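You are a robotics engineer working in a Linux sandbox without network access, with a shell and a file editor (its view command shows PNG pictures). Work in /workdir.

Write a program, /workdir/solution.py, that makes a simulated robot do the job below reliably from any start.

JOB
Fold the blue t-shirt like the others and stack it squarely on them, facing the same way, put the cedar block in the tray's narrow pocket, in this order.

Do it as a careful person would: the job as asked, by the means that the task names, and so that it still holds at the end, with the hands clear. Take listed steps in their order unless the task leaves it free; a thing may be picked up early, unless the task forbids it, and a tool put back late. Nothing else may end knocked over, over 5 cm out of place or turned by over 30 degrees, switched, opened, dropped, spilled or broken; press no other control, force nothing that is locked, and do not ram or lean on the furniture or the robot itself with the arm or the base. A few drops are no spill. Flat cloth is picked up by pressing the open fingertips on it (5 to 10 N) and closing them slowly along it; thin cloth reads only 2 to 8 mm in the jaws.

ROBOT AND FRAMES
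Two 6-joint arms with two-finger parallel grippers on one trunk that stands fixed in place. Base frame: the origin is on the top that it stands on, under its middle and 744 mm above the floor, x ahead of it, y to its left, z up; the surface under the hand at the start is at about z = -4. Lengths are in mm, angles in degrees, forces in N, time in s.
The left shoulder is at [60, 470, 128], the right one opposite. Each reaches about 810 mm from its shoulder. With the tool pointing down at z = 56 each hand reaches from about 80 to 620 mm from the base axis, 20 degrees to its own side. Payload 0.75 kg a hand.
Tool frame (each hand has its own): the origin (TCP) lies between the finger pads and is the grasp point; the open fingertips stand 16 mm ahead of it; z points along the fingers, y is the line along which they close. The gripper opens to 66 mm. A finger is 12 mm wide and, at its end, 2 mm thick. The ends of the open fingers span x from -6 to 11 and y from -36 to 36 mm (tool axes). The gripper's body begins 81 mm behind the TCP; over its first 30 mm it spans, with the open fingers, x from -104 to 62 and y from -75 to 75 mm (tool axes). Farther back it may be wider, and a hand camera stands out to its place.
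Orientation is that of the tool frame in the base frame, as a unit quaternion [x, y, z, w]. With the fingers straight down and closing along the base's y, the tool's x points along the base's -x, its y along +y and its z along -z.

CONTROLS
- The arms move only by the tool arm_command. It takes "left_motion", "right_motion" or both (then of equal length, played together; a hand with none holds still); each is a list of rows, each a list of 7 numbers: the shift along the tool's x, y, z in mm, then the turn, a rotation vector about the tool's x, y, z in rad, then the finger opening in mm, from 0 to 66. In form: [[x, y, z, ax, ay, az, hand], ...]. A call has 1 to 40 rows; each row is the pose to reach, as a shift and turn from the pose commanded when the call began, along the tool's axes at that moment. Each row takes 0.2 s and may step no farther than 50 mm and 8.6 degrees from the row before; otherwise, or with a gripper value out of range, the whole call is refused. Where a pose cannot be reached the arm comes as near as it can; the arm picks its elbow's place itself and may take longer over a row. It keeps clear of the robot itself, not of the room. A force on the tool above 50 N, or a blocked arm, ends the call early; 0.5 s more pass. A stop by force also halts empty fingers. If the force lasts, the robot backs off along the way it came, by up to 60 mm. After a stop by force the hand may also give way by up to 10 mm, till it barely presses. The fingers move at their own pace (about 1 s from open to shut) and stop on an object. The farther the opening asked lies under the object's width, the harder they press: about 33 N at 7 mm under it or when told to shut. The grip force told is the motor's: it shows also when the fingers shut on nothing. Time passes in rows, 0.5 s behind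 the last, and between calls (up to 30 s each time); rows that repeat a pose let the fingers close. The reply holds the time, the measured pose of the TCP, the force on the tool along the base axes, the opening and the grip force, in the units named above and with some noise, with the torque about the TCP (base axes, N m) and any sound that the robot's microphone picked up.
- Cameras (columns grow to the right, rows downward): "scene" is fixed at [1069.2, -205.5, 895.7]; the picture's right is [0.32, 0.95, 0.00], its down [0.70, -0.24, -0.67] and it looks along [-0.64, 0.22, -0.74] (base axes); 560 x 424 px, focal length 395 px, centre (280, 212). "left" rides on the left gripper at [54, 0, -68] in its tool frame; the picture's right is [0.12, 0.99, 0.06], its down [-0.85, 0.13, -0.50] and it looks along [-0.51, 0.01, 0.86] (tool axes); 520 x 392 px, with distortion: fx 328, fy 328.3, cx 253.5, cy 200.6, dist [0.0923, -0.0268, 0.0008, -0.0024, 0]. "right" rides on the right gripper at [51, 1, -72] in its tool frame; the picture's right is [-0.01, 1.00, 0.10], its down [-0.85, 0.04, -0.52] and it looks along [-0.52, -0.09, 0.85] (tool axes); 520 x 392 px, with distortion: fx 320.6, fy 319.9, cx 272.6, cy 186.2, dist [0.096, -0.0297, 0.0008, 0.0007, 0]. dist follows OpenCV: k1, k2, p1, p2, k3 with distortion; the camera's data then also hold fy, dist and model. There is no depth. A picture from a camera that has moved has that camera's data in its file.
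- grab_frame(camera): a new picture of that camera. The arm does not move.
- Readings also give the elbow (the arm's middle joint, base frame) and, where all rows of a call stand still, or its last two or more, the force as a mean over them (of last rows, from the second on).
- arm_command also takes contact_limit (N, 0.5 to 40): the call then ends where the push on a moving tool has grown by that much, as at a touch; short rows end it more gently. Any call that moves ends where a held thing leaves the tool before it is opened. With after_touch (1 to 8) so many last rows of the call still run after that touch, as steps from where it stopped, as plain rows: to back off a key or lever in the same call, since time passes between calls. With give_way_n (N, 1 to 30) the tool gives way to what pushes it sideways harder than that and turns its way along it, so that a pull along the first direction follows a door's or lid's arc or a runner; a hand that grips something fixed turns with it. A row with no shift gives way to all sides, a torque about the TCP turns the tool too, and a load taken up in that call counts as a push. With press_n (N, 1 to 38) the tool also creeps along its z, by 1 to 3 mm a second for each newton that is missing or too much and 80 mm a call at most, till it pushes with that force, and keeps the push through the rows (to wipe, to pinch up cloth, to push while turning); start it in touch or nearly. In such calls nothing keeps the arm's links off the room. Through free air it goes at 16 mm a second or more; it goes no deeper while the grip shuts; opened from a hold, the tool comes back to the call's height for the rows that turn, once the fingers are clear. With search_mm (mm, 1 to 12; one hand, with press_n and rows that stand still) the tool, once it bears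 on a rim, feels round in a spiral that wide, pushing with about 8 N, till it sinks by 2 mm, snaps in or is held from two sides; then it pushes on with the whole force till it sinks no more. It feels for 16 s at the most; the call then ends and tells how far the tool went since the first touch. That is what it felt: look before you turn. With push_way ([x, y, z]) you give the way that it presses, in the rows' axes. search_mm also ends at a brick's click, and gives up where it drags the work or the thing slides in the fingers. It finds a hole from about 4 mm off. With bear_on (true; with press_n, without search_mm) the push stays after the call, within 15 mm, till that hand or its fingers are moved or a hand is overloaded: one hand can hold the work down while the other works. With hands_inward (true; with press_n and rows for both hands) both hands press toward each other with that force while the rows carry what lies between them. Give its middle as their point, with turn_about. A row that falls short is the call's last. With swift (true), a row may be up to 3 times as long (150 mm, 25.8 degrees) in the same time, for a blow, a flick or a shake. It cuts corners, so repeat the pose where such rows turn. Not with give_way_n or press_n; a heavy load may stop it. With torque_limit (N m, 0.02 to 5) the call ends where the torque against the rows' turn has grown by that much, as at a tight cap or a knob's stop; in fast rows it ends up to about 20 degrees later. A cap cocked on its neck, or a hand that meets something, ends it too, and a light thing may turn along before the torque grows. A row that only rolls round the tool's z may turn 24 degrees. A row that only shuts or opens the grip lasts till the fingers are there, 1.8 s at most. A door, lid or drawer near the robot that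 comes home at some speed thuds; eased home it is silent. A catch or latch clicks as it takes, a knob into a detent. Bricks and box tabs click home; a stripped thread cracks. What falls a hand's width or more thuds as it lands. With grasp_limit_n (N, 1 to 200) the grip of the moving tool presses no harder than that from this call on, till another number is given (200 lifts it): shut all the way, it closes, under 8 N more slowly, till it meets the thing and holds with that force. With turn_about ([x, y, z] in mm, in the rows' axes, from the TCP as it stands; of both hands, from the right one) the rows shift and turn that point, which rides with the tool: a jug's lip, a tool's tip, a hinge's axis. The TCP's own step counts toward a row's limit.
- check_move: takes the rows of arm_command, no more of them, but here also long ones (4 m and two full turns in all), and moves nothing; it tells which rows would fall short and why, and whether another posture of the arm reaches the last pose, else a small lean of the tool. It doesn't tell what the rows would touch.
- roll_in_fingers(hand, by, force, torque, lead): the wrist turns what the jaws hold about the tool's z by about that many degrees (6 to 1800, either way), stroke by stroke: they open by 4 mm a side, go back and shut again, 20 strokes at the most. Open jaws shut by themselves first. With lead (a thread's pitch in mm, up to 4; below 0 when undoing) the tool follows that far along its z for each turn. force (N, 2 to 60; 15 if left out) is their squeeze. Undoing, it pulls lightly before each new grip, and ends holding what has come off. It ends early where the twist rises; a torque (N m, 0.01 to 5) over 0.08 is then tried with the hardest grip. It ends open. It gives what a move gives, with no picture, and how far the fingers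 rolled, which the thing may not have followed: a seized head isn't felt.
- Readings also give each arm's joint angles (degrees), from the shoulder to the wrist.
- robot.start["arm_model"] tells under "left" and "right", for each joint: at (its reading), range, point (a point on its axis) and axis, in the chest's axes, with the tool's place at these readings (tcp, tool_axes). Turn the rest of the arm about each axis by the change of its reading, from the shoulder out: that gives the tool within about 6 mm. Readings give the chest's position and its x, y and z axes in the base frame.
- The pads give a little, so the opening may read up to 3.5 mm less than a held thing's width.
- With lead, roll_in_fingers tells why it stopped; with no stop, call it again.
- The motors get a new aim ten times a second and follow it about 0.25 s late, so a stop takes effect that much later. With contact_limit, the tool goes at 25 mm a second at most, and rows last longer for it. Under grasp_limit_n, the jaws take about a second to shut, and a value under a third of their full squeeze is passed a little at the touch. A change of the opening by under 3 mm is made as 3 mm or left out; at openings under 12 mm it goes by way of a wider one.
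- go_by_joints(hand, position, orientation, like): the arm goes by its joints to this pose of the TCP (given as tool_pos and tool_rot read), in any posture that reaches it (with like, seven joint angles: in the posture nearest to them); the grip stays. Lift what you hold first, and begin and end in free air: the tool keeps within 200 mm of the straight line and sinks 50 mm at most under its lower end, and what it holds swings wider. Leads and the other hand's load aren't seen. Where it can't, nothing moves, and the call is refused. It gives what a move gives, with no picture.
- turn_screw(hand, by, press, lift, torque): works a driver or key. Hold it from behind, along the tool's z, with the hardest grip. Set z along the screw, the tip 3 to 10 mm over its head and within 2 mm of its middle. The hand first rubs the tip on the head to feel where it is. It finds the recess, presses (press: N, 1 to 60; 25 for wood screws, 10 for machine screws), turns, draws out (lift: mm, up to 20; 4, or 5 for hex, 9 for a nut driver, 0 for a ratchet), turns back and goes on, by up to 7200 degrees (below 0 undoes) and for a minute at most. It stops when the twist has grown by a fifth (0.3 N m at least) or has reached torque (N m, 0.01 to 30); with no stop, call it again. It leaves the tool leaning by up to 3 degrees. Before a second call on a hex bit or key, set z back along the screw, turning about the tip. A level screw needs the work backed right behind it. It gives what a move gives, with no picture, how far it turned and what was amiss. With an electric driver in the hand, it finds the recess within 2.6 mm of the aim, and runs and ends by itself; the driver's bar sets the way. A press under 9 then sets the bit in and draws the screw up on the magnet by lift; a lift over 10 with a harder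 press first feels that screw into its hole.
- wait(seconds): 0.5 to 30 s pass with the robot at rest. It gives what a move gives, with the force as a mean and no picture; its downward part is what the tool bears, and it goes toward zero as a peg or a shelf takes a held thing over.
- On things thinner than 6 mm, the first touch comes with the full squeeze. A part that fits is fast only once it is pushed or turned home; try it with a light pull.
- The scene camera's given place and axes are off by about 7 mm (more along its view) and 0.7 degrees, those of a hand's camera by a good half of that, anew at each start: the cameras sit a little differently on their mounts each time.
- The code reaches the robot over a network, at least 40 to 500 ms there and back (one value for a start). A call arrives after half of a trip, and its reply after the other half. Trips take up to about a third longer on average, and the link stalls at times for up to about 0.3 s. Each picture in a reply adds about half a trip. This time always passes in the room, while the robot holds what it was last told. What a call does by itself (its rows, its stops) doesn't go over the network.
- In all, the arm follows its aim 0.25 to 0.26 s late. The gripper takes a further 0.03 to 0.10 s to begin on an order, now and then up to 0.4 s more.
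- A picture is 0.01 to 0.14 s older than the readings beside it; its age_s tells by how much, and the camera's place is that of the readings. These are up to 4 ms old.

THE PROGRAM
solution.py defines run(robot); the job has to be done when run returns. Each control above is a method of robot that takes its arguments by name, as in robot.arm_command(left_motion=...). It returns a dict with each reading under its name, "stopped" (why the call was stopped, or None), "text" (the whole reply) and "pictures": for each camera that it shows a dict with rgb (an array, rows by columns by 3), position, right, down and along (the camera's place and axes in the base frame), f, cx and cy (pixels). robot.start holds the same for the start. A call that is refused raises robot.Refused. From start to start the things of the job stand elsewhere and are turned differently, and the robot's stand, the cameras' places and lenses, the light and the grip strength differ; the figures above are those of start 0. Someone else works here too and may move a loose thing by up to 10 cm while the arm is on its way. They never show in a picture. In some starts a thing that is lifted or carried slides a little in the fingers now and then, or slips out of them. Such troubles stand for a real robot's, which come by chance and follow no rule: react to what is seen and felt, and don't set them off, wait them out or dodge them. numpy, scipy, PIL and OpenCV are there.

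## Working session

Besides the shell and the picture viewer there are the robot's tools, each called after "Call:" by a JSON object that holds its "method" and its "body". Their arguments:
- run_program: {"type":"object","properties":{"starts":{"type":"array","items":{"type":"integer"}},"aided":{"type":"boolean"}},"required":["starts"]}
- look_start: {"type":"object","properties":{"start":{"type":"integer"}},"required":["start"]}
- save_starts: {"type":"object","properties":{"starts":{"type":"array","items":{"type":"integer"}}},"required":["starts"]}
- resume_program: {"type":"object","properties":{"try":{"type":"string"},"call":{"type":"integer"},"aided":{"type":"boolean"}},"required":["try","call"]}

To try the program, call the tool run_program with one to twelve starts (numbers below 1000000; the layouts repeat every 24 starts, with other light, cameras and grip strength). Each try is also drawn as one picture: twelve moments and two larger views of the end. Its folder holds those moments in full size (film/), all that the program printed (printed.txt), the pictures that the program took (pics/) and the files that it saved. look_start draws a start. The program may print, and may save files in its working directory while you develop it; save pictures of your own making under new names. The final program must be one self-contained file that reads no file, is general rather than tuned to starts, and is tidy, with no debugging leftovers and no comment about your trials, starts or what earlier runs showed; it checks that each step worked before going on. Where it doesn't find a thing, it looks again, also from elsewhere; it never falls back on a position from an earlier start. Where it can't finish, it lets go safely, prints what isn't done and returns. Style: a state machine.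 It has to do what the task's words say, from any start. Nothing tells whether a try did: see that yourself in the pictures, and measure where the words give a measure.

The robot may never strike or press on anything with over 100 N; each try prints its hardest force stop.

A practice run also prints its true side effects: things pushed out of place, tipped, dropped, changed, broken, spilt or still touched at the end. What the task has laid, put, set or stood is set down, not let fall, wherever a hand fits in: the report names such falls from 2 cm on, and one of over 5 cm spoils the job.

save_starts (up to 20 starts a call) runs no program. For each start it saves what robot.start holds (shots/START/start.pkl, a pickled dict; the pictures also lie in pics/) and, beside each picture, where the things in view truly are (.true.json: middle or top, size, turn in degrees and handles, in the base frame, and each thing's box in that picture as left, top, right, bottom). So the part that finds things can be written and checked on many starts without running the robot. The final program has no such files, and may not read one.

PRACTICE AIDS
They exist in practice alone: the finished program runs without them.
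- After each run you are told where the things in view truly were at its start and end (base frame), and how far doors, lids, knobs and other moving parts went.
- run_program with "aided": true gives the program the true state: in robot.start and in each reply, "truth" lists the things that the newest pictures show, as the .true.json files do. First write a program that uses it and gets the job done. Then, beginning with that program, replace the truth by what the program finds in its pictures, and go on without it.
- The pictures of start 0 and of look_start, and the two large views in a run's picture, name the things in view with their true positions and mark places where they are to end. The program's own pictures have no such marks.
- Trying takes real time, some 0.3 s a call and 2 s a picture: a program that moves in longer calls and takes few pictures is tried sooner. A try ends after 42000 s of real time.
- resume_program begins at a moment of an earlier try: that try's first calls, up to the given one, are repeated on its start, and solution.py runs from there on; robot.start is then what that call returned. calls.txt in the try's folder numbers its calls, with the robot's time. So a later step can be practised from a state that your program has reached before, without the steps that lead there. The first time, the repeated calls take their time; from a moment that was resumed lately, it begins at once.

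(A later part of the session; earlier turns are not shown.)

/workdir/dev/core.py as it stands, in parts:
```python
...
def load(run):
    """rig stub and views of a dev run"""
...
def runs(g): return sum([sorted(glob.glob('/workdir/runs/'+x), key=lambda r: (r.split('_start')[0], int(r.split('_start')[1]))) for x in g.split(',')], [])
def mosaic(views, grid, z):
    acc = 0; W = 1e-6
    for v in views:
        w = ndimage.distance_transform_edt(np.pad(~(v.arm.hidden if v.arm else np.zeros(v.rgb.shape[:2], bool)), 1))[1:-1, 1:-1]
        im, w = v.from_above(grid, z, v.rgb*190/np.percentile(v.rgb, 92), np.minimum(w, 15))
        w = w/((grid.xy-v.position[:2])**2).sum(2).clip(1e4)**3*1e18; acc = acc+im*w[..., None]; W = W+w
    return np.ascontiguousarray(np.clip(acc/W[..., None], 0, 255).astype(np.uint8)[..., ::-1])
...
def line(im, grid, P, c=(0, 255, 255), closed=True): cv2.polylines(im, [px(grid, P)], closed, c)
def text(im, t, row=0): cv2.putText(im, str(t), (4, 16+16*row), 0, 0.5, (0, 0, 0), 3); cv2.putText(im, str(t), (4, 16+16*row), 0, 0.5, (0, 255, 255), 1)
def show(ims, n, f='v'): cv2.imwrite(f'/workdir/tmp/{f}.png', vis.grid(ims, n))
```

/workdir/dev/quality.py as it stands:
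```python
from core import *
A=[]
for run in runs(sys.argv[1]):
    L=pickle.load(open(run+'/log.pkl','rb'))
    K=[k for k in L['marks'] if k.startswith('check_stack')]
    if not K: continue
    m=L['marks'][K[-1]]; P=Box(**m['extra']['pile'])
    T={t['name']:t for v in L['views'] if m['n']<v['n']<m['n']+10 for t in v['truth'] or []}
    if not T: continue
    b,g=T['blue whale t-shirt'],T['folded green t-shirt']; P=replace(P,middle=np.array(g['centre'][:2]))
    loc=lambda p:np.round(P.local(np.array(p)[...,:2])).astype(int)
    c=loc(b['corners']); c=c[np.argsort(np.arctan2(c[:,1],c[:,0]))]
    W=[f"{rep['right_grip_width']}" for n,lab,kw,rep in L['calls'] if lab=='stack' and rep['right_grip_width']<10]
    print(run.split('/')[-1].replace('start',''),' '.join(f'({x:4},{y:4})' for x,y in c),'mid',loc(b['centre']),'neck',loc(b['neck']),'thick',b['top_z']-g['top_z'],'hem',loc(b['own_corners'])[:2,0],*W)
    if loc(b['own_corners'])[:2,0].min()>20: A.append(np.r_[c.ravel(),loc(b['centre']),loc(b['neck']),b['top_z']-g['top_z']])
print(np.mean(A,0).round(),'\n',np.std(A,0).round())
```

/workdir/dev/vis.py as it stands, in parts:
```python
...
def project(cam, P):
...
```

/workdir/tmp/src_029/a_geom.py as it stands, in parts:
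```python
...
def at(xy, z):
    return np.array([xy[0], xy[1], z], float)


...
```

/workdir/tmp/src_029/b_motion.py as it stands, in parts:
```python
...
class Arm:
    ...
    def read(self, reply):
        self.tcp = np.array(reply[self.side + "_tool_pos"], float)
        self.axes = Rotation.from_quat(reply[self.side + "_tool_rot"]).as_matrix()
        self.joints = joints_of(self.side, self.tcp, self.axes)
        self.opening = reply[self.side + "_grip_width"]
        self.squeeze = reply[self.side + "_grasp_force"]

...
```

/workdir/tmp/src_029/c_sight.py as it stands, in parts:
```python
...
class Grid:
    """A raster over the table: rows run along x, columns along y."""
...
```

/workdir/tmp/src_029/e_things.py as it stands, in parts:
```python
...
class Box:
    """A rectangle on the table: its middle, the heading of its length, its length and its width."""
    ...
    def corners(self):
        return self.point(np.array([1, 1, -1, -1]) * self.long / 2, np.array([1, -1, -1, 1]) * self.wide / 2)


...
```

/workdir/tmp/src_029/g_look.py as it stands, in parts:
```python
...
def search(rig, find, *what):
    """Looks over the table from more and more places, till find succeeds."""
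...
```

Call:
{"method": "run_program", "body": {"starts": [0,6,9,11,12,13,15,16,17,19,20,22], "aided": true}}

```text
start 0: the program ran to its end; ended at 362 s after 242 calls; force stops 0; side effects: none; picture: runs/033_start0/film.png
truly, at the start (base frame, mm): blue whale t-shirt middle [613.0, 427.0, 26.0], its own corners (two of the hem, then the upper outer ends) [[581.0, 417.0, 4.0], [606.0, 409.0, -3.0], [667.0, 338.0, -3.0], [591.0, 528.0, -3.0]], the middle of its top edge [658.0, 442.0, -3.0], 21% lying open; cedar block middle [403.0, 456.0, 7.0], turned -170.0 degrees; tray's narrow pocket top [443.0, -392.0, 1.0], turned 113.0 degrees; bamboo wardrobe tray middle [557.0, -343.0, 4.0], turned 113.0 degrees; folded green t-shirt middle [608.0, -343.0, 30.0]; folded yellow t-shirt middle [590.0, -328.0, 10.0]
truly, at the end (base frame, mm): blue whale t-shirt middle [626.0, -350.0, 48.0], its own corners (two of the hem, then the upper outer ends) [[538.0, -431.0, 41.0], [513.0, -371.0, 43.0], [613.0, -393.0, 52.0], [603.0, -303.0, 39.0]], the middle of its top edge [536.0, -403.0, 47.0], 28% lying open; cedar block middle [451.0, -395.0, 12.0], turned 115.0 degrees; tray's narrow pocket top [449.0, -395.0, 1.0], turned 115.0 degrees; bamboo wardrobe tray middle [562.0, -343.0, 4.0], turned 115.0 degrees; folded green t-shirt middle [617.0, -348.0, 28.0]; folded yellow t-shirt middle [598.0, -332.0, 10.0]
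Done.

start 6: the program ran to its end; ended at 535 s after 323 calls; force stops 0; side effects: none; picture: runs/033_start6/film.png
truly, at the start (base frame, mm): blue whale t-shirt middle [384.0, 557.0, 27.0], its own corners (two of the hem, then the upper outer ends) [[360.0, 533.0, 5.0], [386.0, 538.0, -2.0], [474.0, 505.0, -2.0], [316.0, 635.0, -2.0]], the middle of its top edge [416.0, 591.0, -1.0], 21% lying open; cedar block middle [208.0, 496.0, 7.0], turned -57.0 degrees; tray's narrow pocket top [372.0, -263.0, 2.0], turned 106.0 degrees; bamboo wardrobe tray middle [499.0, -227.0, 5.0], turned 106.0 degrees; folded green t-shirt middle [533.0, -218.0, 32.0]; folded yellow t-shirt middle [534.0, -215.0, 12.0]
truly, at the end (base frame, mm): blue whale t-shirt middle [539.0, -194.0, 53.0], its own corners (two of the hem, then the upper outer ends) [[443.0, -274.0, 41.0], [429.0, -203.0, 42.0], [544.0, -217.0, 48.0], [494.0, -164.0, 40.0]], the middle of its top edge [445.0, -236.0, 53.0], 28% lying open; cedar block middle [374.0, -253.0, 13.0], turned -65.0 degrees; tray's narrow pocket top [373.0, -253.0, 2.0], turned 114.0 degrees; bamboo wardrobe tray middle [493.0, -199.0, 5.0], turned 114.0 degrees; folded green t-shirt middle [526.0, -185.0, 30.0]; folded yellow t-shirt middle [527.0, -182.0, 11.0]
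park_block: the cedar block is not in sight
return_tray: the tray does not stand where it was seen
return_tray: the tray does not stand where it was seen
return_tray: the tray does not stand where it was seen
return_tray: the tray does not stand where it was seen
return_tray: the tray does not stand where it was seen
Not done: the tray is not back in its place

start 9: the program ran to its end; ended at 403 s after 241 calls; force stops 0; side effects: none; picture: runs/033_start9/film.png
truly, at the start (base frame, mm): blue whale t-shirt middle [418.0, 425.0, 23.0], its own corners (two of the hem, then the upper outer ends) [[387.0, 411.0, 1.0], [413.0, 406.0, -6.0], [482.0, 343.0, -6.0], [384.0, 522.0, -6.0]], the middle of its top edge [460.0, 445.0, -6.0], 22% lying open; cedar block middle [249.0, 303.0, 5.0], turned 10.0 degrees; tray's narrow pocket top [234.0, -342.0, -2.0], turned 92.0 degrees; folded green t-shirt middle [399.0, -339.0, 27.0]; folded yellow t-shirt middle [401.0, -336.0, 8.0]; bamboo wardrobe tray middle [364.0, -339.0, 1.0], turned 92.0 degrees
truly, at the end (base frame, mm): blue whale t-shirt middle [411.0, -343.0, 49.0], its own corners (two of the hem, then the upper outer ends) [[303.0, -366.0, 39.0], [309.0, -315.0, 39.0], [369.0, -385.0, 48.0], [408.0, -287.0, 36.0]], the middle of its top edge [300.0, -360.0, 50.0], 27% lying open; cedar block middle [234.0, -352.0, 10.0], turned -88.0 degrees; tray's narrow pocket top [234.0, -346.0, -2.0], turned 92.0 degrees; folded green t-shirt middle [398.0, -341.0, 26.0]; folded yellow t-shirt middle [400.0, -338.0, 7.0]; bamboo wardrobe tray middle [363.0, -341.0, 1.0], turned 92.0 degrees
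Done.

start 11: the program ran to its end; ended at 419 s after 258 calls; force stops 0; side effects: none; picture: runs/033_start11/film.png
truly, at the start (base frame, mm): blue whale t-shirt middle [621.0, 252.0, 22.0], its own corners (two of the hem, then the upper outer ends) [[588.0, 245.0, 0.0], [613.0, 235.0, -7.0], [668.0, 159.0, -7.0], [607.0, 355.0, -6.0]], the middle of its top edge [667.0, 264.0, -6.0], 21% lying open; cedar block middle [421.0, 310.0, 4.0], turned 159.0 degrees; tray's narrow pocket top [263.0, -390.0, -3.0], turned 59.0 degrees
truly, at the end (base frame, mm): blue whale t-shirt middle [429.0, -476.0, 47.0], its own corners (two of the hem, then the upper outer ends) [[323.0, -448.0, 38.0], [363.0, -376.0, 39.0], [387.0, -467.0, 43.0], [449.0, -435.0, 35.0]], the middle of its top edge [326.0, -442.0, 49.0], 29% lying open; cedar block middle [267.0, -385.0, 9.0], turned 61.0 degrees; tray's narrow pocket top [270.0, -386.0, -3.0], turned 61.0 degrees; folded green t-shirt middle [418.0, -469.0, 25.0]; folded yellow t-shirt middle [421.0, -467.0, 6.0]; bamboo wardrobe tray middle [387.0, -450.0, 0.0], turned 61.0 degrees
draw_out: the left hand did not catch the cloth
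Done.

start 12: the program ran to its end; ended at 351 s after 241 calls; force stops 0; side effects: none; picture: runs/033_start12/film.png
truly, at the start (base frame, mm): blue whale t-shirt middle [566.0, 341.0, 21.0], its own corners (two of the hem, then the upper outer ends) [[533.0, 333.0, -1.0], [558.0, 324.0, -8.0], [616.0, 250.0, -8.0], [548.0, 443.0, -8.0]], the middle of its top edge [611.0, 354.0, -7.0], 21% lying open; cedar block middle [349.0, 348.0, 2.0], turned 131.0 degrees; tray's narrow pocket top [457.0, -387.0, -4.0], turned 89.0 degrees
truly, at the end (base frame, mm): blue whale t-shirt middle [621.0, -395.0, 47.0], its own corners (two of the hem, then the upper outer ends) [[491.0, -420.0, 35.0], [508.0, -354.0, 36.0], [616.0, -423.0, 48.0], [607.0, -345.0, 34.0]], the middle of its top edge [524.0, -395.0, 49.0], 28% lying open; cedar block middle [466.0, -381.0, 7.0], turned -89.0 degrees; tray's narrow pocket top [461.0, -382.0, -4.0], turned 92.0 degrees; folded green t-shirt middle [609.0, -389.0, 24.0]; bamboo wardrobe tray middle [579.0, -378.0, -2.0], turned 92.0 degrees; folded yellow t-shirt middle [611.0, -386.0, 5.0]
Done.

start 13: the program ran to its end; ended at 702 s after 407 calls; force stops 0; side effects: none; picture: runs/033_start13/film.png
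truly, at the start (base frame, mm): blue whale t-shirt middle [484.0, 461.0, 24.0], its own corners (two of the hem, then the upper outer ends) [[453.0, 447.0, 2.0], [479.0, 443.0, -5.0], [549.0, 380.0, -5.0], [449.0, 559.0, -5.0]], the middle of its top edge [526.0, 482.0, -5.0], 21% lying open; cedar block middle [335.0, 424.0, 5.0], turned 54.0 degrees; tray's narrow pocket top [468.0, -338.0, -2.0], turned 71.0 degrees; folded green t-shirt middle [610.0, -388.0, 28.0]; bamboo wardrobe tray middle [580.0, -376.0, 1.0], turned 71.0 degrees; folded yellow t-shirt middle [613.0, -386.0, 8.0]
truly, at the end (base frame, mm): blue whale t-shirt middle [633.0, -381.0, 49.0], its own corners (two of the hem, then the upper outer ends) [[525.0, -371.0, 39.0], [546.0, -314.0, 39.0], [592.0, -395.0, 49.0], [655.0, -343.0, 37.0]], the middle of its top edge [528.0, -360.0, 50.0], 28% lying open; cedar block middle [135.0, -90.0, 5.0], turned 9.0 degrees; tray's narrow pocket top [477.0, -329.0, -2.0], turned 72.0 degrees; folded green t-shirt middle [618.0, -376.0, 26.0]; bamboo wardrobe tray middle [590.0, -365.0, 1.0], turned 72.0 degrees; folded yellow t-shirt middle [620.0, -374.0, 8.0]
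park_block: the cedar block is not in sight
place_block: the block is not in the fingers
place_block: the block is not in the fingers
place_block: the block is not in the fingers
place_block: the block is not in the fingers
place_block: the block is not in the fingers
place_block: the block is not in the fingers
Not done: the cedar block is not in the tray's narrow pocket

start 15: the program ran to its end; ended at 381 s after 243 calls; force stops 0; side effects: none; picture: runs/033_start15/film.png
truly, at the start (base frame, mm): blue whale t-shirt middle [495.0, 347.0, 29.0], its own corners (two of the hem, then the upper outer ends) [[470.0, 326.0, 7.0], [496.0, 328.0, 0.0], [580.0, 287.0, -1.0], [435.0, 431.0, 0.0]], the middle of its top edge [531.0, 379.0, 0.0], 21% lying open; cedar block middle [354.0, 332.0, 9.0], turned -40.0 degrees; tray's narrow pocket top [338.0, -435.0, 3.0], turned 87.0 degrees
truly, at the end (base frame, mm): blue whale t-shirt middle [517.0, -446.0, 53.0], its own corners (two of the hem, then the upper outer ends) [[420.0, -461.0, 44.0], [409.0, -385.0, 44.0], [488.0, -473.0, 58.0], [507.0, -404.0, 41.0]], the middle of its top edge [409.0, -448.0, 55.0], 27% lying open; cedar block middle [343.0, -437.0, 14.0], turned 87.0 degrees; tray's narrow pocket top [343.0, -436.0, 3.0], turned 88.0 degrees; folded green t-shirt middle [502.0, -443.0, 31.0]; bamboo wardrobe tray middle [468.0, -441.0, 6.0], turned 88.0 degrees; folded yellow t-shirt middle [505.0, -441.0, 13.0]
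Done.

start 16: the program ran to its end; ended at 356 s after 243 calls; force stops 0; side effects: none; picture: runs/033_start16/film.png
truly, at the start (base frame, mm): blue whale t-shirt middle [300.0, 407.0, 28.0], its own corners (two of the hem, then the upper outer ends) [[268.0, 399.0, 6.0], [292.0, 390.0, -1.0], [349.0, 315.0, -1.0], [285.0, 509.0, 0.0]], the middle of its top edge [346.0, 419.0, 0.0], 21% lying open; cedar block middle [257.0, 307.0, 8.0], turned 170.0 degrees; tray's narrow pocket top [273.0, -365.0, 3.0], turned 94.0 degrees; folded green t-shirt middle [437.0, -355.0, 33.0]; folded yellow t-shirt middle [439.0, -353.0, 13.0]; bamboo wardrobe tray middle [402.0, -356.0, 6.0], turned 94.0 degrees
truly, at the end (base frame, mm): blue whale t-shirt middle [448.0, -353.0, 55.0], its own corners (two of the hem, then the upper outer ends) [[341.0, -368.0, 44.0], [338.0, -331.0, 47.0], [421.0, -383.0, 51.0], [452.0, -311.0, 42.0]], the middle of its top edge [341.0, -362.0, 59.0], 26% lying open; cedar block middle [284.0, -356.0, 13.0], turned 95.0 degrees; tray's narrow pocket top [280.0, -357.0, 3.0], turned 96.0 degrees; folded green t-shirt middle [444.0, -346.0, 31.0]; bamboo wardrobe tray middle [408.0, -343.0, 6.0], turned 96.0 degrees; folded yellow t-shirt middle [447.0, -343.0, 12.0]
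Done.

start 17: the program ran to its end; ended at 549 s after 287 calls; force stops 0; side effects: none; picture: runs/033_start17/film.png
truly, at the start (base frame, mm): blue whale t-shirt middle [581.0, 341.0, 30.0], its own corners (two of the hem, then the upper outer ends) [[549.0, 332.0, 8.0], [574.0, 323.0, 1.0], [635.0, 252.0, 1.0], [560.0, 443.0, 1.0]], the middle of its top edge [626.0, 356.0, 1.0], 21% lying open; cedar block middle [416.0, 396.0, 10.0], turned -104.0 degrees; tray's narrow pocket top [287.0, -400.0, 5.0], turned 78.0 degrees; folded green t-shirt middle [436.0, -453.0, 35.0]; folded yellow t-shirt middle [439.0, -451.0, 15.0]; bamboo wardrobe tray middle [415.0, -427.0, 8.0], turned 78.0 degrees
truly, at the end (base frame, mm): blue whale t-shirt middle [451.0, -444.0, 54.0], its own corners (two of the hem, then the upper outer ends) [[334.0, -426.0, 47.0], [368.0, -371.0, 46.0], [406.0, -474.0, 51.0], [442.0, -384.0, 37.0]], the middle of its top edge [345.0, -442.0, 58.0], 24% lying open; cedar block middle [299.0, -394.0, 16.0], turned 82.0 degrees; tray's narrow pocket top [296.0, -396.0, 5.0], turned 83.0 degrees; folded green t-shirt middle [450.0, -437.0, 32.0]; bamboo wardrobe tray middle [426.0, -412.0, 8.0], turned 83.0 degrees; folded yellow t-shirt middle [453.0, -435.0, 14.0]
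spread: a move ended early: out of reach
spread: a move ended early: out of reach
Done.

start 19: the program ran to its end; ended at 449 s after 246 calls; force stops 0; side effects: none; picture: runs/033_start19/film.png
truly, at the start (base frame, mm): blue whale t-shirt middle [333.0, 363.0, 29.0], its own corners (two of the hem, then the upper outer ends) [[300.0, 357.0, 6.0], [324.0, 346.0, -1.0], [377.0, 269.0, -1.0], [322.0, 466.0, 0.0]], the middle of its top edge [379.0, 373.0, 0.0], 21% lying open; cedar block middle [205.0, 291.0, 8.0], turned -67.0 degrees; tray's narrow pocket top [286.0, -477.0, 3.0], turned 113.0 degrees; folded green t-shirt middle [436.0, -415.0, 33.0]; folded yellow t-shirt middle [437.0, -411.0, 13.0]; bamboo wardrobe tray middle [404.0, -427.0, 6.0], turned 113.0 degrees
truly, at the end (base frame, mm): blue whale t-shirt middle [458.0, -401.0, 53.0], its own corners (two of the hem, then the upper outer ends) [[378.0, -450.0, 44.0], [358.0, -394.0, 46.0], [438.0, -455.0, 51.0], [428.0, -357.0, 40.0]], the middle of its top edge [358.0, -454.0, 45.0], 27% lying open; cedar block middle [289.0, -474.0, 13.0], turned 107.0 degrees; tray's narrow pocket top [292.0, -476.0, 3.0], turned 113.0 degrees; folded green t-shirt middle [443.0, -410.0, 31.0]; bamboo wardrobe tray middle [409.0, -425.0, 6.0], turned 113.0 degrees; folded yellow t-shirt middle [444.0, -407.0, 12.0]
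Done.

start 20: the program ran to its end; ended at 460 s after 286 calls; force stops 0; side effects: none; picture: runs/033_start20/film.png
truly, at the start (base frame, mm): blue whale t-shirt middle [381.0, 499.0, 28.0], its own corners (two of the hem, then the upper outer ends) [[355.0, 477.0, 6.0], [381.0, 480.0, -1.0], [466.0, 439.0, -1.0], [320.0, 583.0, 0.0]], the middle of its top edge [416.0, 530.0, 0.0], 21% lying open; cedar block middle [171.0, 365.0, 9.0], turned -90.0 degrees; tray's narrow pocket top [309.0, -424.0, 3.0], turned 102.0 degrees; folded green t-shirt middle [466.0, -400.0, 32.0]; folded yellow t-shirt middle [468.0, -397.0, 13.0]; bamboo wardrobe tray middle [430.0, -399.0, 6.0], turned 102.0 degrees
truly, at the end (base frame, mm): blue whale t-shirt middle [477.0, -402.0, 53.0], its own corners (two of the hem, then the upper outer ends) [[368.0, -450.0, 44.0], [380.0, -389.0, 43.0], [475.0, -430.0, 51.0], [421.0, -365.0, 41.0]], the middle of its top edge [374.0, -424.0, 54.0], 26% lying open; cedar block middle [321.0, -420.0, 14.0], turned 104.0 degrees; tray's narrow pocket top [319.0, -418.0, 3.0], turned 103.0 degrees; folded green t-shirt middle [476.0, -394.0, 31.0]; bamboo wardrobe tray middle [439.0, -390.0, 6.0], turned 103.0 degrees; folded yellow t-shirt middle [478.0, -391.0, 12.0]
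check_stack: the blue shirt does not show its front
check_stack: the blue shirt does not show its front
return_tray: the tray's wall is not in the fingers
Not done: the blue shirt is not folded squarely on the pile

start 22: the program ran to its end; ended at 625 s after 394 calls; force stops 0; side effects: linen tray was pushed out of place; picture: runs/033_start22/film.png
truly, at the start (base frame, mm): blue whale t-shirt middle [452.0, 491.0, 25.0], its own corners (two of the hem, then the upper outer ends) [[422.0, 475.0, 3.0], [449.0, 472.0, -4.0], [522.0, 414.0, -4.0], [411.0, 586.0, -3.0]], the middle of its top edge [493.0, 514.0, -3.0], 22% lying open; cedar block middle [248.0, 483.0, 6.0], turned 149.0 degrees; tray's narrow pocket top [405.0, -231.0, 0.0], turned 84.0 degrees; folded green t-shirt middle [554.0, -247.0, 29.0]; bamboo wardrobe tray middle [523.0, -243.0, 2.0], turned 84.0 degrees; folded yellow t-shirt middle [557.0, -245.0, 9.0]
truly, at the end (base frame, mm): blue whale t-shirt middle [560.0, -175.0, 49.0], its own corners (two of the hem, then the upper outer ends) [[458.0, -239.0, 40.0], [458.0, -167.0, 39.0], [558.0, -206.0, 48.0], [509.0, -133.0, 36.0]], the middle of its top edge [460.0, -202.0, 47.0], 25% lying open; cedar block middle [146.0, -86.0, 6.0], turned 11.0 degrees; tray's narrow pocket top [413.0, -206.0, 0.0], turned 109.0 degrees; folded green t-shirt middle [555.0, -168.0, 28.0]; bamboo wardrobe tray middle [525.0, -168.0, 2.0], turned 109.0 degrees; folded yellow t-shirt middle [556.0, -165.0, 9.0]
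return_tray: the tray's walls are not in sight
return_tray: the tray's walls are not in sight
return_tray: the tray's walls are not in sight
return_tray: the tray's walls are not in sight
return_tray: the tray's walls are not in sight
place_block: the tray's walls are not in sight
place_block: the tray's walls are not in sight
place_block: the tray's walls are not in sight
place_block: the tray's walls are not in sight
place_block: the tray's walls are not in sight
place_block: the tray's walls are not in sight
Not done: the cedar block is not in the tray's narrow pocket; the tray is not back in its place
```

```bash
cd /workdir; python3 dev/quality.py '033_*'; cat > dev/packs.py <<'E'
"""packs.py runs : the package from the scene camera and from above"""
from core import *
ims=[]
for run in runs(sys.argv[1]):
    rig,V,L=load(run)
    if 'check_stack' not in L['marks']: continue
    P=Box(**L['marks']['check_stack']['extra']['pile'])
    W=[v for v in V if v.label=='check_stack']
    g=Grid(P.middle-150,P.middle+150,1.0); im=mosaic(W,g,rig.table+62); line(im,g,P.corners()); text(im,run.split('start')[1]); ims.append(im)
    S=[v for v in V if v.camera=='scene']
    if S:
        v=S[-1]; u=v.project(at(P.middle,rig.table+50)[None])[0].astype(int) if hasattr(v,'project') else (240,265)
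        ims.append(cv2.resize(np.ascontiguousarray(v.rgb[u[1]-65:u[1]+65,u[0]-65:u[0]+65,::-1]).astype(np.uint8),(300,300),interpolation=cv2.INTER_CUBIC))
show(ims,6)
E
grep -n "def " src/c_sight.py
```

```text
033_0 (-107, -75) ( 102, -90) ( 113,  91) (-104,  93) mid [-7  6] neck [97 14] thick 24.0 hem [107 104] 3.7 3.4
033_6 (-114, -59) (  92, -87) ( 117,  95) ( -94, 101) mid [-7 13] neck [96 10] thick 32.0 hem [114  96] 3.6 3.0
033_9 (-114, -78) (  78, -91) (  99,  85) (-103,  86) mid [-13   3] neck [98 13] thick 32.0 hem [96 88] 4.1 4.1
033_11 (-110, -74) (  88, -96) ( 101,  91) (-105,  95) mid [-12   2] neck [94 20] thick 33.0 hem [94 93] 3.7 3.3
033_12 (-111, -71) (  97, -91) ( 117,  88) (-102,  90) mid [-12   6] neck [85 10] thick 34.0 hem [117 103] 2.9 2.7
033_13 (-111, -80) (  86, -91) (  98,  84) (-108,  92) mid [-16   0] neck [90  7] thick 34.0 hem [90 85] 3.7 3.7
033_15 (-114, -76) (  83, -98) (  91,  87) (-114,  88) mid [-15   2] neck [94  5] thick 29.0 hem [83 95] 4.1 4.0
033_16 (-107, -61) ( 102, -81) ( 112,  82) ( -65,  89) mid [-3  6] neck [105   9] thick 38.0 hem [104 106] 4.6 4.0
033_17 (-107, -61) (  83, -86) ( 108,  88) (-106,  64) mid [-2  6] neck [102  25] thick 33.0 hem [116  93] 4.2 4.0
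033_19 (-116, -80) (  78,-100) (  82,  88) (-117,  76) mid [-17  -2] neck [95  3] thick 37.0 hem [75 71] 4.4 4.2
033_20 (-113, -57) (  88, -88) ( 117,  90) (-102,  67) mid [1 8] neck [105   5] thick 31.0 hem [118  92] 3.6 3.6
033_22 (-113, -62) (  93, -83) ( 112,  88) ( -92,  87) mid [-2  7] neck [100  -2] thick 27.0 hem [115  91] 3.8 3.6
[-111.  -70.   89.  -90.  106.   88. -101.   86.   -9.    5.   97.   10.   32.] 
 [ 3.  8.  8.  5. 11.  3. 13. 11.  6.  4.  6.  7.  4.]
6:    def __init__(self, low, high, cell):
10:    def index(self, xy):
13:    def place(self, index):
16:    def sample(self, image, xy):
24:    def __init__(self, picture, arm=None):
37:    def rays(self, pixels):
42:    def on_plane(self, pixels, z):
46:    def pixels(self, points):
57:    def from_above(self, grid, z, *images):
63:def camera_mount(mount, error):
67:def camera_pose(arm, joints, mount, error):
73:def blur(image, sigma):
77:def disc(radius):
81:def grown(mask, radius):
85:def shrunk(mask, radius):
89:def tint(rgb, sigma=0.8):
102:def finger_corners(views):
119:def grain_map(view, grid, z):
129:def grain_matches(maps, grid, search):
155:def calibrate(rig, views):
166:    def unpack(x):
171:    def gaps(x):
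179:    def misfit(x, scale):
```

```bash
cd /workdir && sed -n 44,62p src/c_sight.py; sed -i "s/u=v.project(at(P.middle,rig.table+50)\[None\])\[0\].astype(int) if hasattr(v,'project') else (240,265)/u=np.ravel(v.pixels(at(P.middle,rig.table+50)[None])).astype(int)/" dev/packs.py; python3 dev/packs.py '033_*'
```

```text
        return self.position[:2] + rays[:, :2] * (z - self.position[2]) / np.minimum(rays[:, 2:], -0.05)

    def pixels(self, points):
        local = (points - self.position) @ self.axes
        depth = np.maximum(local[..., 2], 1e-3)
        x, y = local[..., 0] / depth, local[..., 1] / depth
        k1, k2, p1, p2, k3 = self.distortion
        r2 = np.minimum(x * x + y * y, 1.6)
        gain = 1 + r2 * (k1 + r2 * (k2 + r2 * k3))
        bent = np.stack([x * gain + 2 * p1 * x * y + p2 * (r2 + 2 * x * x),
                         y * gain + 2 * p2 * x * y + p1 * (r2 + 2 * y * y)], -1)
        return np.where((r2 < 1.6)[..., None], bent * self.lens.diagonal()[:2] + self.lens[:2, 2], -1e4)

    def from_above(self, grid, z, *images):
        """The images, which match the picture, as they would lie on the plane at height z."""
        where = self.pixels(np.dstack([grid.xy, np.full(grid.xy.shape[:2], z)])).astype(np.float32)
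        return [cv2.remap(np.asarray(image, np.float32), where, None, cv2.INTER_LINEAR) for image in images]
```

View /workdir/tmp/v.png

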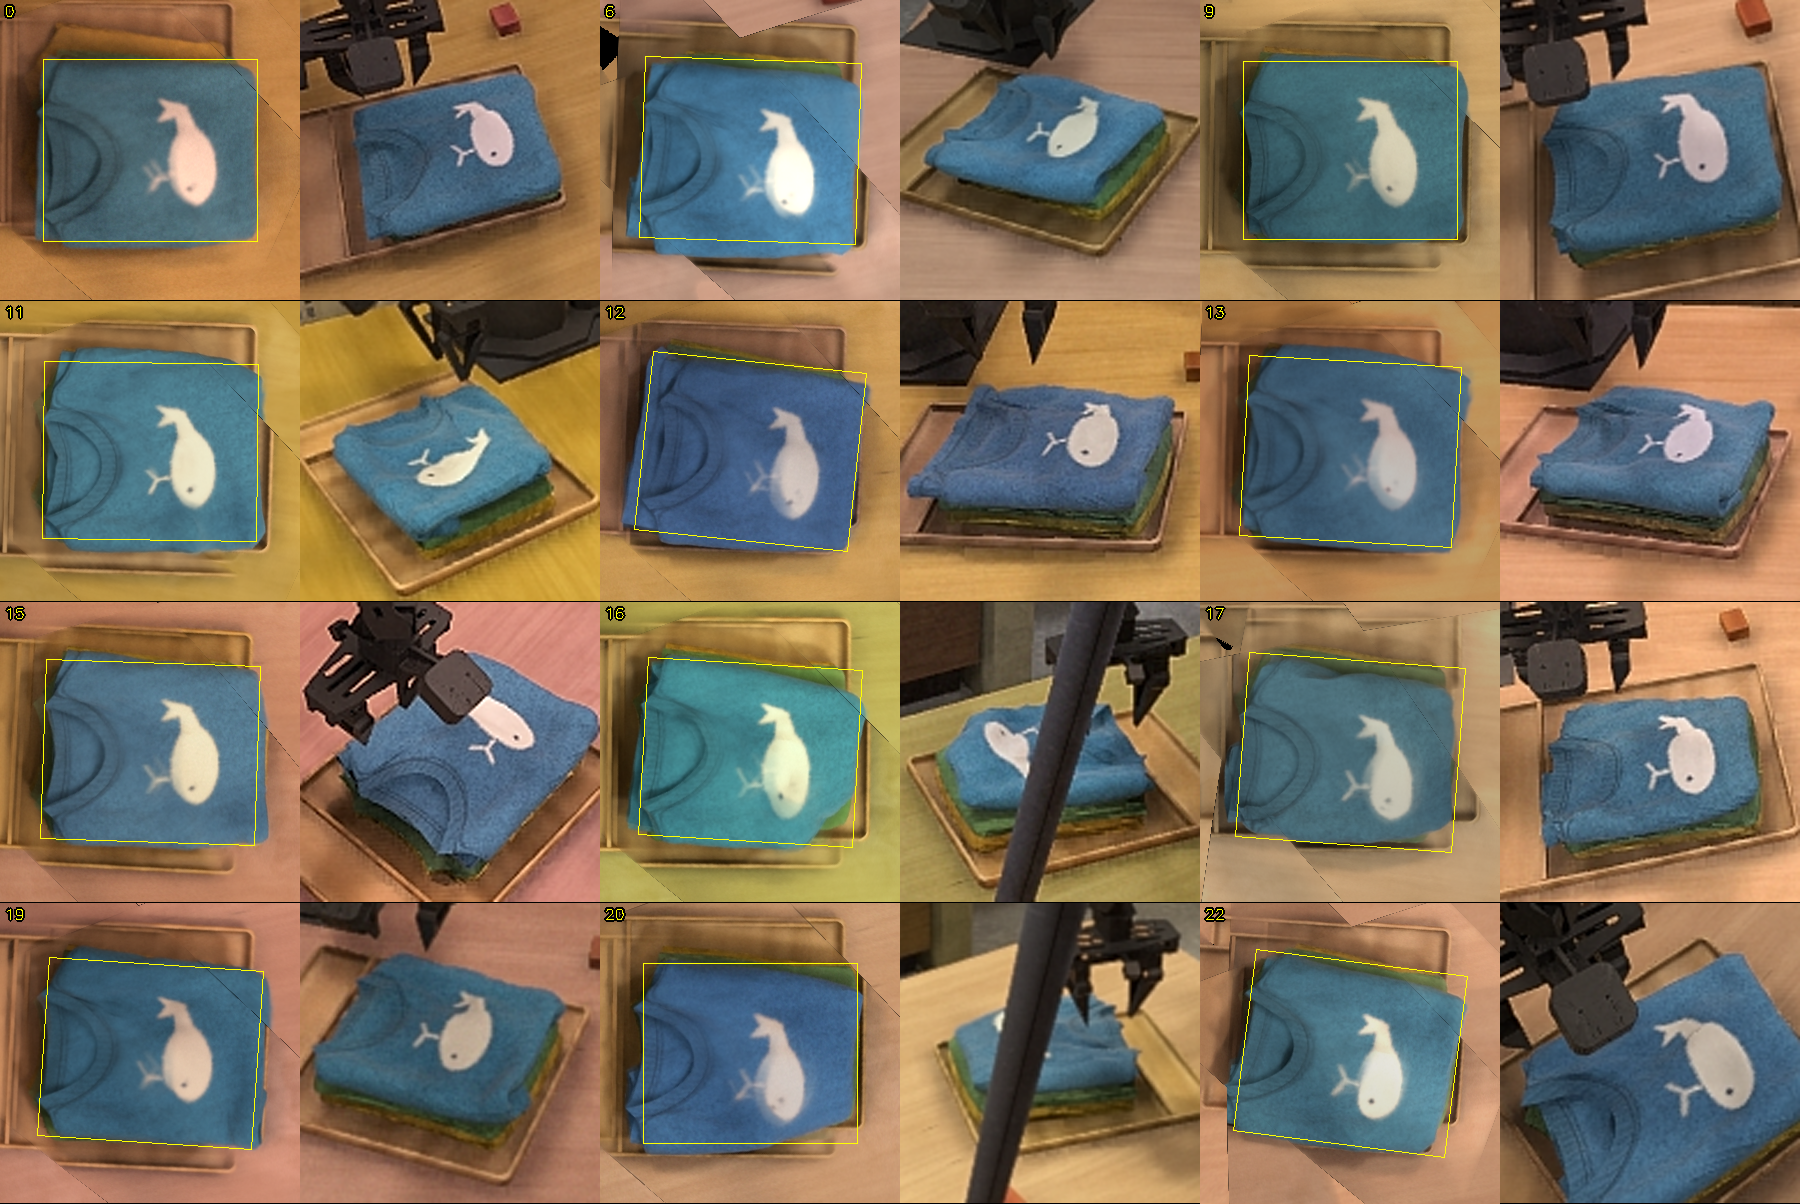

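```bash
cd /workdir && for s in 22 6; do echo "#### $s"; awk '/^== return_tray /,/^== return_tray\+\+ /' runs/033_start$s/dev.txt | grep -v "^\[" | grep -v "^    l" | cut -c1-140 | head -32; done; echo '#### 13'; awk '/^== place_block /,/^== place_block\+ /' runs/033_start13/dev.txt | grep -v "^\[.*rows" | cut -c1-140 | head -20; echo "### 17"; grep -B8 -A3 "out of reach" runs/033_start17/dev.txt | cut -c1-330 | head -32; echo "### 20";  awk '/^== return_tray /,/^== return_tray\+ /' runs/033_start20/dev.txt | grep -v "^\[" | grep -v "^    l" | cut -c1-140 | head -22
```

```text
#### 22
== return_tray 224
    r [ 270.5 -168.9  296.3] d=[-0.8  0.9  0.3] yaw=-45 lean=[0. 0.] F=[-1.3, -4.1, -3.6] w=65.7 g=0.0
    r [ 247.6 -275.5  295.8] d=[-0.3  0.1 -0.2] yaw=20 lean=[0. 0.] F=[1.9, 3.7, 2.4] w=65.7 g=0.0
    r [ 342.8 -340.8  297.5] d=[0.2 1.1 1.5] yaw=90 lean=[0. 0.] F=[-4.1, 0.0, -3.8] w=65.7 g=0.1
    r [ 421.2 -307.6  295.2] d=[ 1.4 -1.6 -0.8] yaw=140 lean=[0. 0.] F=[-5.5, -2.6, -4.0] w=65.7 g=0.1
    ~ fit_tray (np.float64(2.52230854125202), Box([ 342.6 -241.1] 86.7° 297x221))
    r [ 331.7 -389.3   93.2] d=[-2.3  0.1 -2.8] yaw=-3 lean=[0. 0.] F=[0.0, -0.2, 2.2] w=65.7 g=0.1
    ~ fit_tray (np.float64(0.5668522664733227), Box([ 343.5 -242.2] 86.7° 297x221))
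    r [ 334.7 -389.9   27.1] d=[-0.3  0.6  1.1] yaw=-3 lean=[0. 0.] F=[0.8, -0.7, 3.0] w=35.7 g=0.1
    r [ 335.  -390.9    2. ] d=[ 0.  -0.4 -1. ] yaw=-3 lean=[0. 0.] F=[-0.1, 0.5, 4.5] w=4.4 g=19.9
    r [ 370.4 -225.     2.1] d=[-4.6  5.6 -1.9] yaw=-96 lean=[0. 0.] F=[-7.6, -2.5, -1.2] w=21.6 g=19.5
    r [ 372.2 -234.2    3.6] d=[-2.8 -3.6 -0.5] yaw=-96 lean=[0. 0.] F=[-6.8, -4.4, -2.6] w=16.2 g=20.1
    r [ 371.1 -229.     3.6] d=[-3.9  1.6 -0.4] yaw=-96 lean=[0. 0.] F=[-8.1, -3.2, -0.9] w=12.6 g=19.5
    r [ 377.2 -230.7    5.6] d=[ 2.3 -0.1  1.6] yaw=-96 lean=[0. 0.] F=[-7.3, -3.6, -1.7] w=10.1 g=19.9
    r [ 384.1 -234.5  114.8] d=[ 9.2 -3.9 -1.2] yaw=-96 lean=[0. 0.] F=[1.1, 0.5, -3.2] w=29.8 g=0.1
== return_tray+ 243
    r [ 505.1 -149.4  299.3] d=[-0.1 -2.7  3.3] yaw=-80 lean=[22. 16.] F=[-5.5, -3.7, -4.9] w=65.9 g=0.0
    r [ 423.1 -242.7  293.2] d=[ 1.2  3.3 -2.9] yaw=0 lean=[0. 0.] F=[7.8, 5.4, 4.9] w=65.9 g=0.0
    r [ 521.8 -344.5  299.9] d=[-0.9  2.3  3.9] yaw=90 lean=[11.  3.] F=[-7.5, -0.6, -5.1] w=65.9 g=0.1
    ~ fit_tray (np.float64(0.2881040485071966), Box([ 520.7 -245.9] -3.0° 332x247))
!! TROUBLE return_tray the tray's walls are not in sight
    r [ 525.2 -345.6  298.3] d=[2.5 1.2 2.3] yaw=90 lean=[11.  3.] F=[2.2, 1.0, 3.3] w=65.9 g=0.0
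    r [ 328.7 -437.8  253.5] d=[-1.3  2.2 -2.5] yaw=20 lean=[0. 0.] F=[4.4, 0.5, 1.2] w=65.9 g=0.0
== return_tray++ 254
#### 6
== return_tray 226
    r [ 265.3 -174.9  297.1] d=[ 0.1 -0.6  0.9] yaw=-45 lean=[0. 0.] F=[-1.4, -5.0, -4.0] w=64.6 g=0.0
    r [ 240.6 -279.4  295.4] d=[-1.2  0.7 -0.8] yaw=20 lean=[0. 0.] F=[2.9, 4.4, 3.0] w=64.6 g=0.1
    r [ 336.8 -345.7  296.1] d=[ 0.3  0.7 -0.1] yaw=90 lean=[0. 0.] F=[-4.0, -1.2, -4.2] w=64.6 g=0.0
    r [ 413.1 -309.9  296. ] d=[-0.6  0.5 -0.2] yaw=140 lean=[0. 0.] F=[-6.4, -2.5, -4.7] w=64.6 g=0.0
    ~ fit_tray (np.float64(2.5755486789202715), Box([ 336.5 -245.6] 87.1° 335x249))
    r [ 328.9 -414.3   96. ] d=[ 0.8 -1.4 -0.2] yaw=-3 lean=[0. 0.] F=[-0.2, 0.3, 1.4] w=64.6 g=0.1
    ~ fit_tray (np.float64(0.5463235781276204), Box([ 340.4 -245.8] 87.1° 335x249))
    r [ 330.7 -413.3   25.1] d=[-1.4 -0.3 -1.1] yaw=-3 lean=[0. 0.] F=[-0.3, 0.3, 3.4] w=35.6 g=0.0
    r [ 332.2 -413.1    1.8] d=[ 0.2 -0.  -1.4] yaw=-3 lean=[0. 0.] F=[-1.1, -0.9, 4.4] w=6.0 g=30.9
    r [ 347.4 -267.8    3.5] d=[-3.6  3.1 -0.7] yaw=-73 lean=[0. 0.] F=[-5.4, -1.5, -0.7] w=6.0 g=30.8
    r [ 354.8 -270.6  118.1] d=[3.8 0.2 1.9] yaw=-73 lean=[0. 0.] F=[-0.3, 0.8, -3.3] w=30.1 g=0.0
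== return_tray+ 242
    r [ 493.6 -125.5  295. ] d=[-0.2 -2.4 -1.2] yaw=-80 lean=[22. 17.] F=[-6.6, -6.3, -5.1] w=65.6 g=0.0
    r [ 411.2 -221.6  295. ] d=[ 0.7  0.8 -1.2] yaw=0 lean=[0. 0.] F=[7.3, 5.1, 6.1] w=65.6 g=0.1
    r [ 510.4 -322.7  299.2] d=[-0.9  0.5  3. ] yaw=90 lean=[10.  3.] F=[-9.2, -1.8, -5.0] w=65.6 g=0.0
    ~ fit_tray (np.float64(1.9092125642395008), Box([ 499.2 -193.8] 24.8° 335x249))
    r [ 348.6 -264.    95.5] d=[ 1.4  0.1 -0.7] yaw=115 lean=[0. 0.] F=[0.4, -0.1, 1.2] w=65.6 g=0.1
    ~ fit_tray (np.float64(0.3334073950946316), Box([ 505.1 -192.4] 22.8° 335x249))
!! TROUBLE return_tray the tray does not stand where it was seen
    r [ 347.2 -263.6  146.8] d=[0.  0.5 0.6] yaw=115 lean=[0. 0.] F=[0.7, -0.6, -2.5] w=65.6 g=0.0
    r [ 329.1 -438.9  258.1] d=[-0.9  1.1  1.9] yaw=20 lean=[0. 0.] F=[-0.1, 1.0, -2.8] w=65.6 g=0.0
== return_tray++ 255
#### 13
== place_block 243
    l [331.4 440.1 253.9] d=[ 1.4  0.1 -1. ] yaw=-20 lean=[0. 0.] F=[3.6, -1.0, 2.6] w=66.0 g=0.1
    r [ 128.6 -111.   126.3] d=[-2.1  1.1  1.4] yaw=79 lean=[0. 0.] F=[0.0, -4.3, -1.3] w=66.0 g=0.0
    ~ block_near Box([136.6 -89.6] 98.7° 43x42)
    r [ 127.9 -115.1  122.7] d=[-2.9  3.4 -2.2] yaw=79 lean=[0. 0.] F=[-0.3, 5.1, 0.4] w=66.0 g=0.0
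    ~ block_near Box([136.7 -88.9] 98.7° 41x41)
    ~ crowding 0.0
    ~ crowding 0.0
[249] check_move None every row is in reach
    r [137.4 -90.6  48.8] d=[ 0.8 -1.7  0.9] yaw=9 lean=[0. 0.] F=[0.6, -0.2, 1.4] w=66.0 g=0.1
    ~ block_near Box([135.2 -83.2] 9.5° 41x30)
    r [137.3 -84.6   2.7] d=[ 2.1 -1.4 -0.3] yaw=9 lean=[0. 0.] F=[0.7, 1.0, 1.2] w=60.9 g=0.1
    r [136.1 -84.5   1.6] d=[ 0.9 -1.2 -1.3] yaw=9 lean=[0. 0.] F=[-0.3, -1.7, 3.7] w=29.1 g=30.1
!! TROUBLE place_block the block is not in the fingers
    l [331.  440.1 253.8] d=[ 1.   0.1 -1.1] yaw=-20 lean=[0. 0.] F=[4.5, -0.2, 1.9] w=66.0 g=0.1
    r [134.  -80.7 146.2] d=[-1.2  2.5  1.3] yaw=9 lean=[0. 0.] F=[0.9, 0.1, -2.7] w=54.1 g=0.1
    l [329.9 440.3 254.2] d=[-0.1  0.3 -0.8] yaw=-20 lean=[0. 0.] F=[3.6, -0.5, 0.3] w=66.0 g=0.0
    r [ 331.2 -442.4  255.1] d=[ 1.2 -2.4  0.2] yaw=20 lean=[0. 0.] F=[-2.9, 1.4, -3.4] w=63.8 g=0.0
== place_block+ 257
### 17
[96] inspect rows=5 t=164.2 real=461   
    l [460.  360.7 289.9] d=[0.  0.7 0.9] yaw=-90 lean=[0. 0.] F=[-7.6, 1.3, -5.2] w=66.0 g=0.1
    r [ 397.5 -182.6  291.3] d=[-2.5 -2.6  2.3] yaw=90 lean=[2. 1.] F=[-6.1, -5.6, -5.7] w=66.0 g=0.2
    ~ find_shirt (482, '[-12° w264 wav70 l231 chest0 [352.   95.2]]', '[-15° w264 wav21 l226 chest0 [346.3  96.7]]')
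== spread 98
[99] spread rows=40 t=173.5 real=470   
    l [566.9 254.9 174.1] d=[-28.1  31.2 119.1] yaw=214 lean=[11.  6.] F=[-7.7, 5.1, -3.7] w=66.0 g=0.1
    r [349.2 -57.2 166.4] d=[ 14.8 -28.2 111.4] yaw=39 lean=[0. 0.] F=[-4.0, -6.6, -1.0] w=66.0 g=0.1
!! TROUBLE spread a move ended early: out of reach
[100] spread rows=2 t=174.8 real=471   
    l [567.1 254.8 174.2] d=[ 0.2 -0.1  0.1] yaw=147 lean=[14.  2.] F=[-8.4, 4.4, -3.0] w=66.0 g=0.1
[101] spread rows=2 t=176.3 real=472   
--
[110] inspect rows=5 t=194.5 real=489   
    l [457.6 360.1 287.5] d=[-2.4  0.1 -1.4] yaw=-90 lean=[0. 0.] F=[-7.3, 1.6, -5.1] w=66.0 g=0.1
    r [ 400.6 -181.8  289.2] d=[ 0.6 -1.8  0.3] yaw=90 lean=[2. 1.] F=[-6.6, -5.0, -5.4] w=66.0 g=0.0
    ~ find_shirt (483, '[-12° w265 wav70 l231 chest0 [352.3  95.2]]', '[-15° w266 wav21 l226 chest0 [346.6  97.1]]')
== spread+ 112
[113] spread rows=40 t=203.8 real=498   
    l [567.8 252.5 172.8] d=[-27.1  28.5 117.8] yaw=213 lean=[11.  6.] F=[-8.6, 4.3, -2.3] w=66.0 g=0.0
    r [346.7 -56.3 168.1] d=[ 12.6 -27.7 113.2] yaw=38 lean=[0. 0.] F=[-4.8, -8.5, -2.6] w=66.0 g=0.1
!! TROUBLE spread a move ended early: out of reach
[114] spread rows=2 t=205.1 real=499   
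    l [567.8 252.5 172.9] d=[0.  0.  0.1] yaw=147 lean=[13.  3.] F=[-7.8, 4.9, -3.7] w=66.0 g=0.0
[115] spread rows=2 t=206.4 real=500   
### 20
== return_tray 230
    r [ 262.2 -172.4  297.3] d=[-0.4 -3.  -0.8] yaw=-45 lean=[0. 0.] F=[-3.3, -4.3, -4.2] w=64.8 g=0.0
    r [ 239.9 -271.7  297.2] d=[ 0.8  3.5 -0.9] yaw=20 lean=[0. 0.] F=[1.8, 3.3, 2.8] w=64.8 g=0.1
    r [ 334.9 -341.4  298.9] d=[1.  0.1 0.8] yaw=90 lean=[0. 0.] F=[-4.4, -2.4, -4.4] w=64.8 g=0.1
    r [ 410.3 -307.   299.1] d=[-0.8 -1.5  1. ] yaw=140 lean=[0. 0.] F=[-6.0, -1.7, -4.7] w=64.8 g=0.1
    ~ fit_tray (np.float64(2.7683837757706637), Box([ 334.9 -239.7] 89.1° 316x235))
    r [ 332.3 -397.9   98.7] d=[ 0.1 -0.2  0.6] yaw=-1 lean=[0. 0.] F=[-0.1, 0.7, 2.0] w=64.8 g=0.1
    ~ fit_tray (np.float64(0.7964188968539239), Box([ 337.9 -238.8] 89.1° 316x235))
    r [ 335.5 -398.1   26.7] d=[ 0.2 -1.4 -1.4] yaw=-1 lean=[0. 0.] F=[0.4, -0.2, 1.7] w=35.8 g=0.0
    r [ 335.5 -395.     4.4] d=[ 0.2  1.7 -0.8] yaw=-1 lean=[0. 0.] F=[-1.3, -0.5, 8.0] w=15.1 g=23.9
!! TROUBLE return_tray the tray's wall is not in the fingers
    r [ 336.9 -398.7  148.6] d=[ 1.6 -1.9  0.4] yaw=-1 lean=[0. 0.] F=[0.3, -0.1, -3.0] w=39.6 g=0.1
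    r [ 328.4 -438.6  258.3] d=[-1.6  1.4  0.2] yaw=20 lean=[0. 0.] F=[0.4, 0.2, -2.4] w=66.0 g=0.1
== return_tray+ 247
```

```bash
cd /workdir && grep -B3 -A1 "w=15.1" runs/033_start20/dev.txt | cut -c1-120; python3 - <<'E'
import sys; sys.path.insert(0,'/workdir/dev')
from core import *
import re
ims=[]
def add(v,t): im=np.ascontiguousarray(v.rgb[...,::-1]).astype(np.uint8); text(im,t); ims.append(im)
rig,V,L=load('runs/033_start13'); W=[v for v in V if v.label=='place_block']
for v in W[1:3]: add(v,'13')
rig,V,L=load('runs/033_start6'); add([v for v in V if v.label=='return_tray+'][-1],'6'); add([v for v in V if v.label=='return_tray'][-1],'6')
rig,V,L=load('runs/033_start20')
for v in [v for v in V if v.label=='check_stack'][1:3]: add(v,'20')
show(ims,3)
for run in runs('028_*,033_*'):
    T=open(run+'/dev.txt').read().split('\n'); out=[]
    for i,l in enumerate(T):
        m=re.search(r'fit_tray \(np.float64\(([\d.]+)\).* (\d+)x',l)
        if m:
            out.append('%.2f'%float(m.group(1))); size=m.group(2)
            if i+6<len(T) and 'w=3' in T[i+2]: out.append('['+' '.join(re.search(r'w=([\d.]+) g',x).group(1) for x in T[i+3:i+13] if re.search(r'w=([\d.]+) g=[1-3]\d',x))+']')
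    print(run.split('/')[-1],size,*out)
E
```

```text
[242] return_tray rows=3 t=386.4 real=2069   
    r [ 335.5 -398.1   26.7] d=[ 0.2 -1.4 -1.4] yaw=-1 lean=[0. 0.] F=[0.4, -0.2, 1.7] w=35.8 g=0.0
[243] return_tray rows=3 t=392.9 real=2101   
    r [ 335.5 -395.     4.4] d=[ 0.2  1.7 -0.8] yaw=-1 lean=[0. 0.] F=[-1.3, -0.5, 8.0] w=15.1 g=23.9
!! TROUBLE return_tray the tray's wall is not in the fingers
028_start0 319 2.35
028_start1 319 3.57
028_start2 319 3.17 2.94 1.00 [4.6 6.1 4.9] 2.81 2.71 2.68 2.76 0.57 [4.6 4.6] 2.67
028_start3 313 2.75 2.57 0.85 [4.6 21.4 13.1 8.1] 2.81 2.40 2.47 0.49 [4.6 8.5 4.6] 2.40
028_start5 300 2.72
028_start6 335 2.37
028_start7 303 2.81 3.09 0.82 [4.4 9.6 4.4] 2.95 2.26 2.22 0.62 [4.4 12.4 4.8] 2.53
028_start8 322 3.11
028_start10 313 3.67 3.65 0.94 [4.5 13.9 4.7] 3.94 3.52 3.67 0.94 [4.5 6.0 4.5] 3.05
028_start11 338 3.76
028_start21 341 2.87 2.86 0.58 [5.2 6.8 5.1] 2.67 2.11 2.05 0.59 [5.1 9.1 5.1] 2.26
028_start23 329 3.52 3.43 0.54 [4.8 15.6 10.8 7.2] 3.19 3.34 3.28 0.77 [4.8 14.4 9.0 7.2] 3.05
033_start0 319 2.28 2.29 0.92 [4.7 16.4 7.1 5.0] 2.44 2.55 2.52 0.76 [4.7 7.1 5.0] 2.04
033_start6 335 2.33 2.45 0.55 [5.0 5.0] 3.06 2.51 2.58 0.55 [6.0 6.0] 1.91 0.33 1.86 0.33 1.84 0.33 1.83 0.33 1.83 0.33
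033_start9 338 2.64 2.69 0.63 [4.9 7.8 4.9] 2.50 2.28 2.33 0.87 [4.9 7.0 4.9] 2.55
033_start11 338 3.67 3.59 0.85 [5.2 5.2] 3.62 3.18 3.10 0.57 [5.2 5.2] 3.31
033_start12 303 2.97 3.01 1.24 [4.3 14.4 7.4 4.6] 3.30 2.24 2.33 0.66 [4.3 4.3] 2.26
033_start13 307 2.94 2.63 1.03 [4.6 15.0 6.1 4.4] 2.87 2.33 2.39 0.50 [4.4 16.2 9.7 5.8] 2.29 2.33 2.27 2.20 2.21 2.27
033_start15 319 3.88 3.96 0.87 [4.7 5.0] 3.87 3.44 3.47 0.64 [4.8 7.2 4.7] 3.63
033_start16 329 4.08 3.96 0.85 [4.8 9.6 5.0] 3.37 3.46 3.66 0.98 [4.8 4.8] 3.38
033_start17 332 2.92 2.39 0.88 [5.0 8.8 6.3 5.1] 2.59 2.14 2.23 0.99 [5.0 13.0 11.1 8.8] 2.40 0.64 [5.0 7.3 5.5] 2.18
033_start19 325 3.79 3.91 0.74 [4.9 9.1 5.3] 3.68 3.41 3.49 0.56 [4.9 14.1 10.1 7.2] 3.25
033_start20 316 3.28 3.27 0.82 [4.8 12.2 4.8] 3.25 2.88 2.85 2.77 0.80 [15.1] 2.98 0.62 [4.8 4.8] 2.72
033_start22 278 2.80 2.48 1.27 [4.4 23.3 16.2 12.4] 2.35 0.78 [4.4 8.8 7.1 5.0] 2.34 2.19 2.52 0.57 [4.4 21.6 16.2 12.6] 0.29 0.53 0.57 0.56 0.55 0.56 0.53 0.53 0.56 0.59 0.53
```

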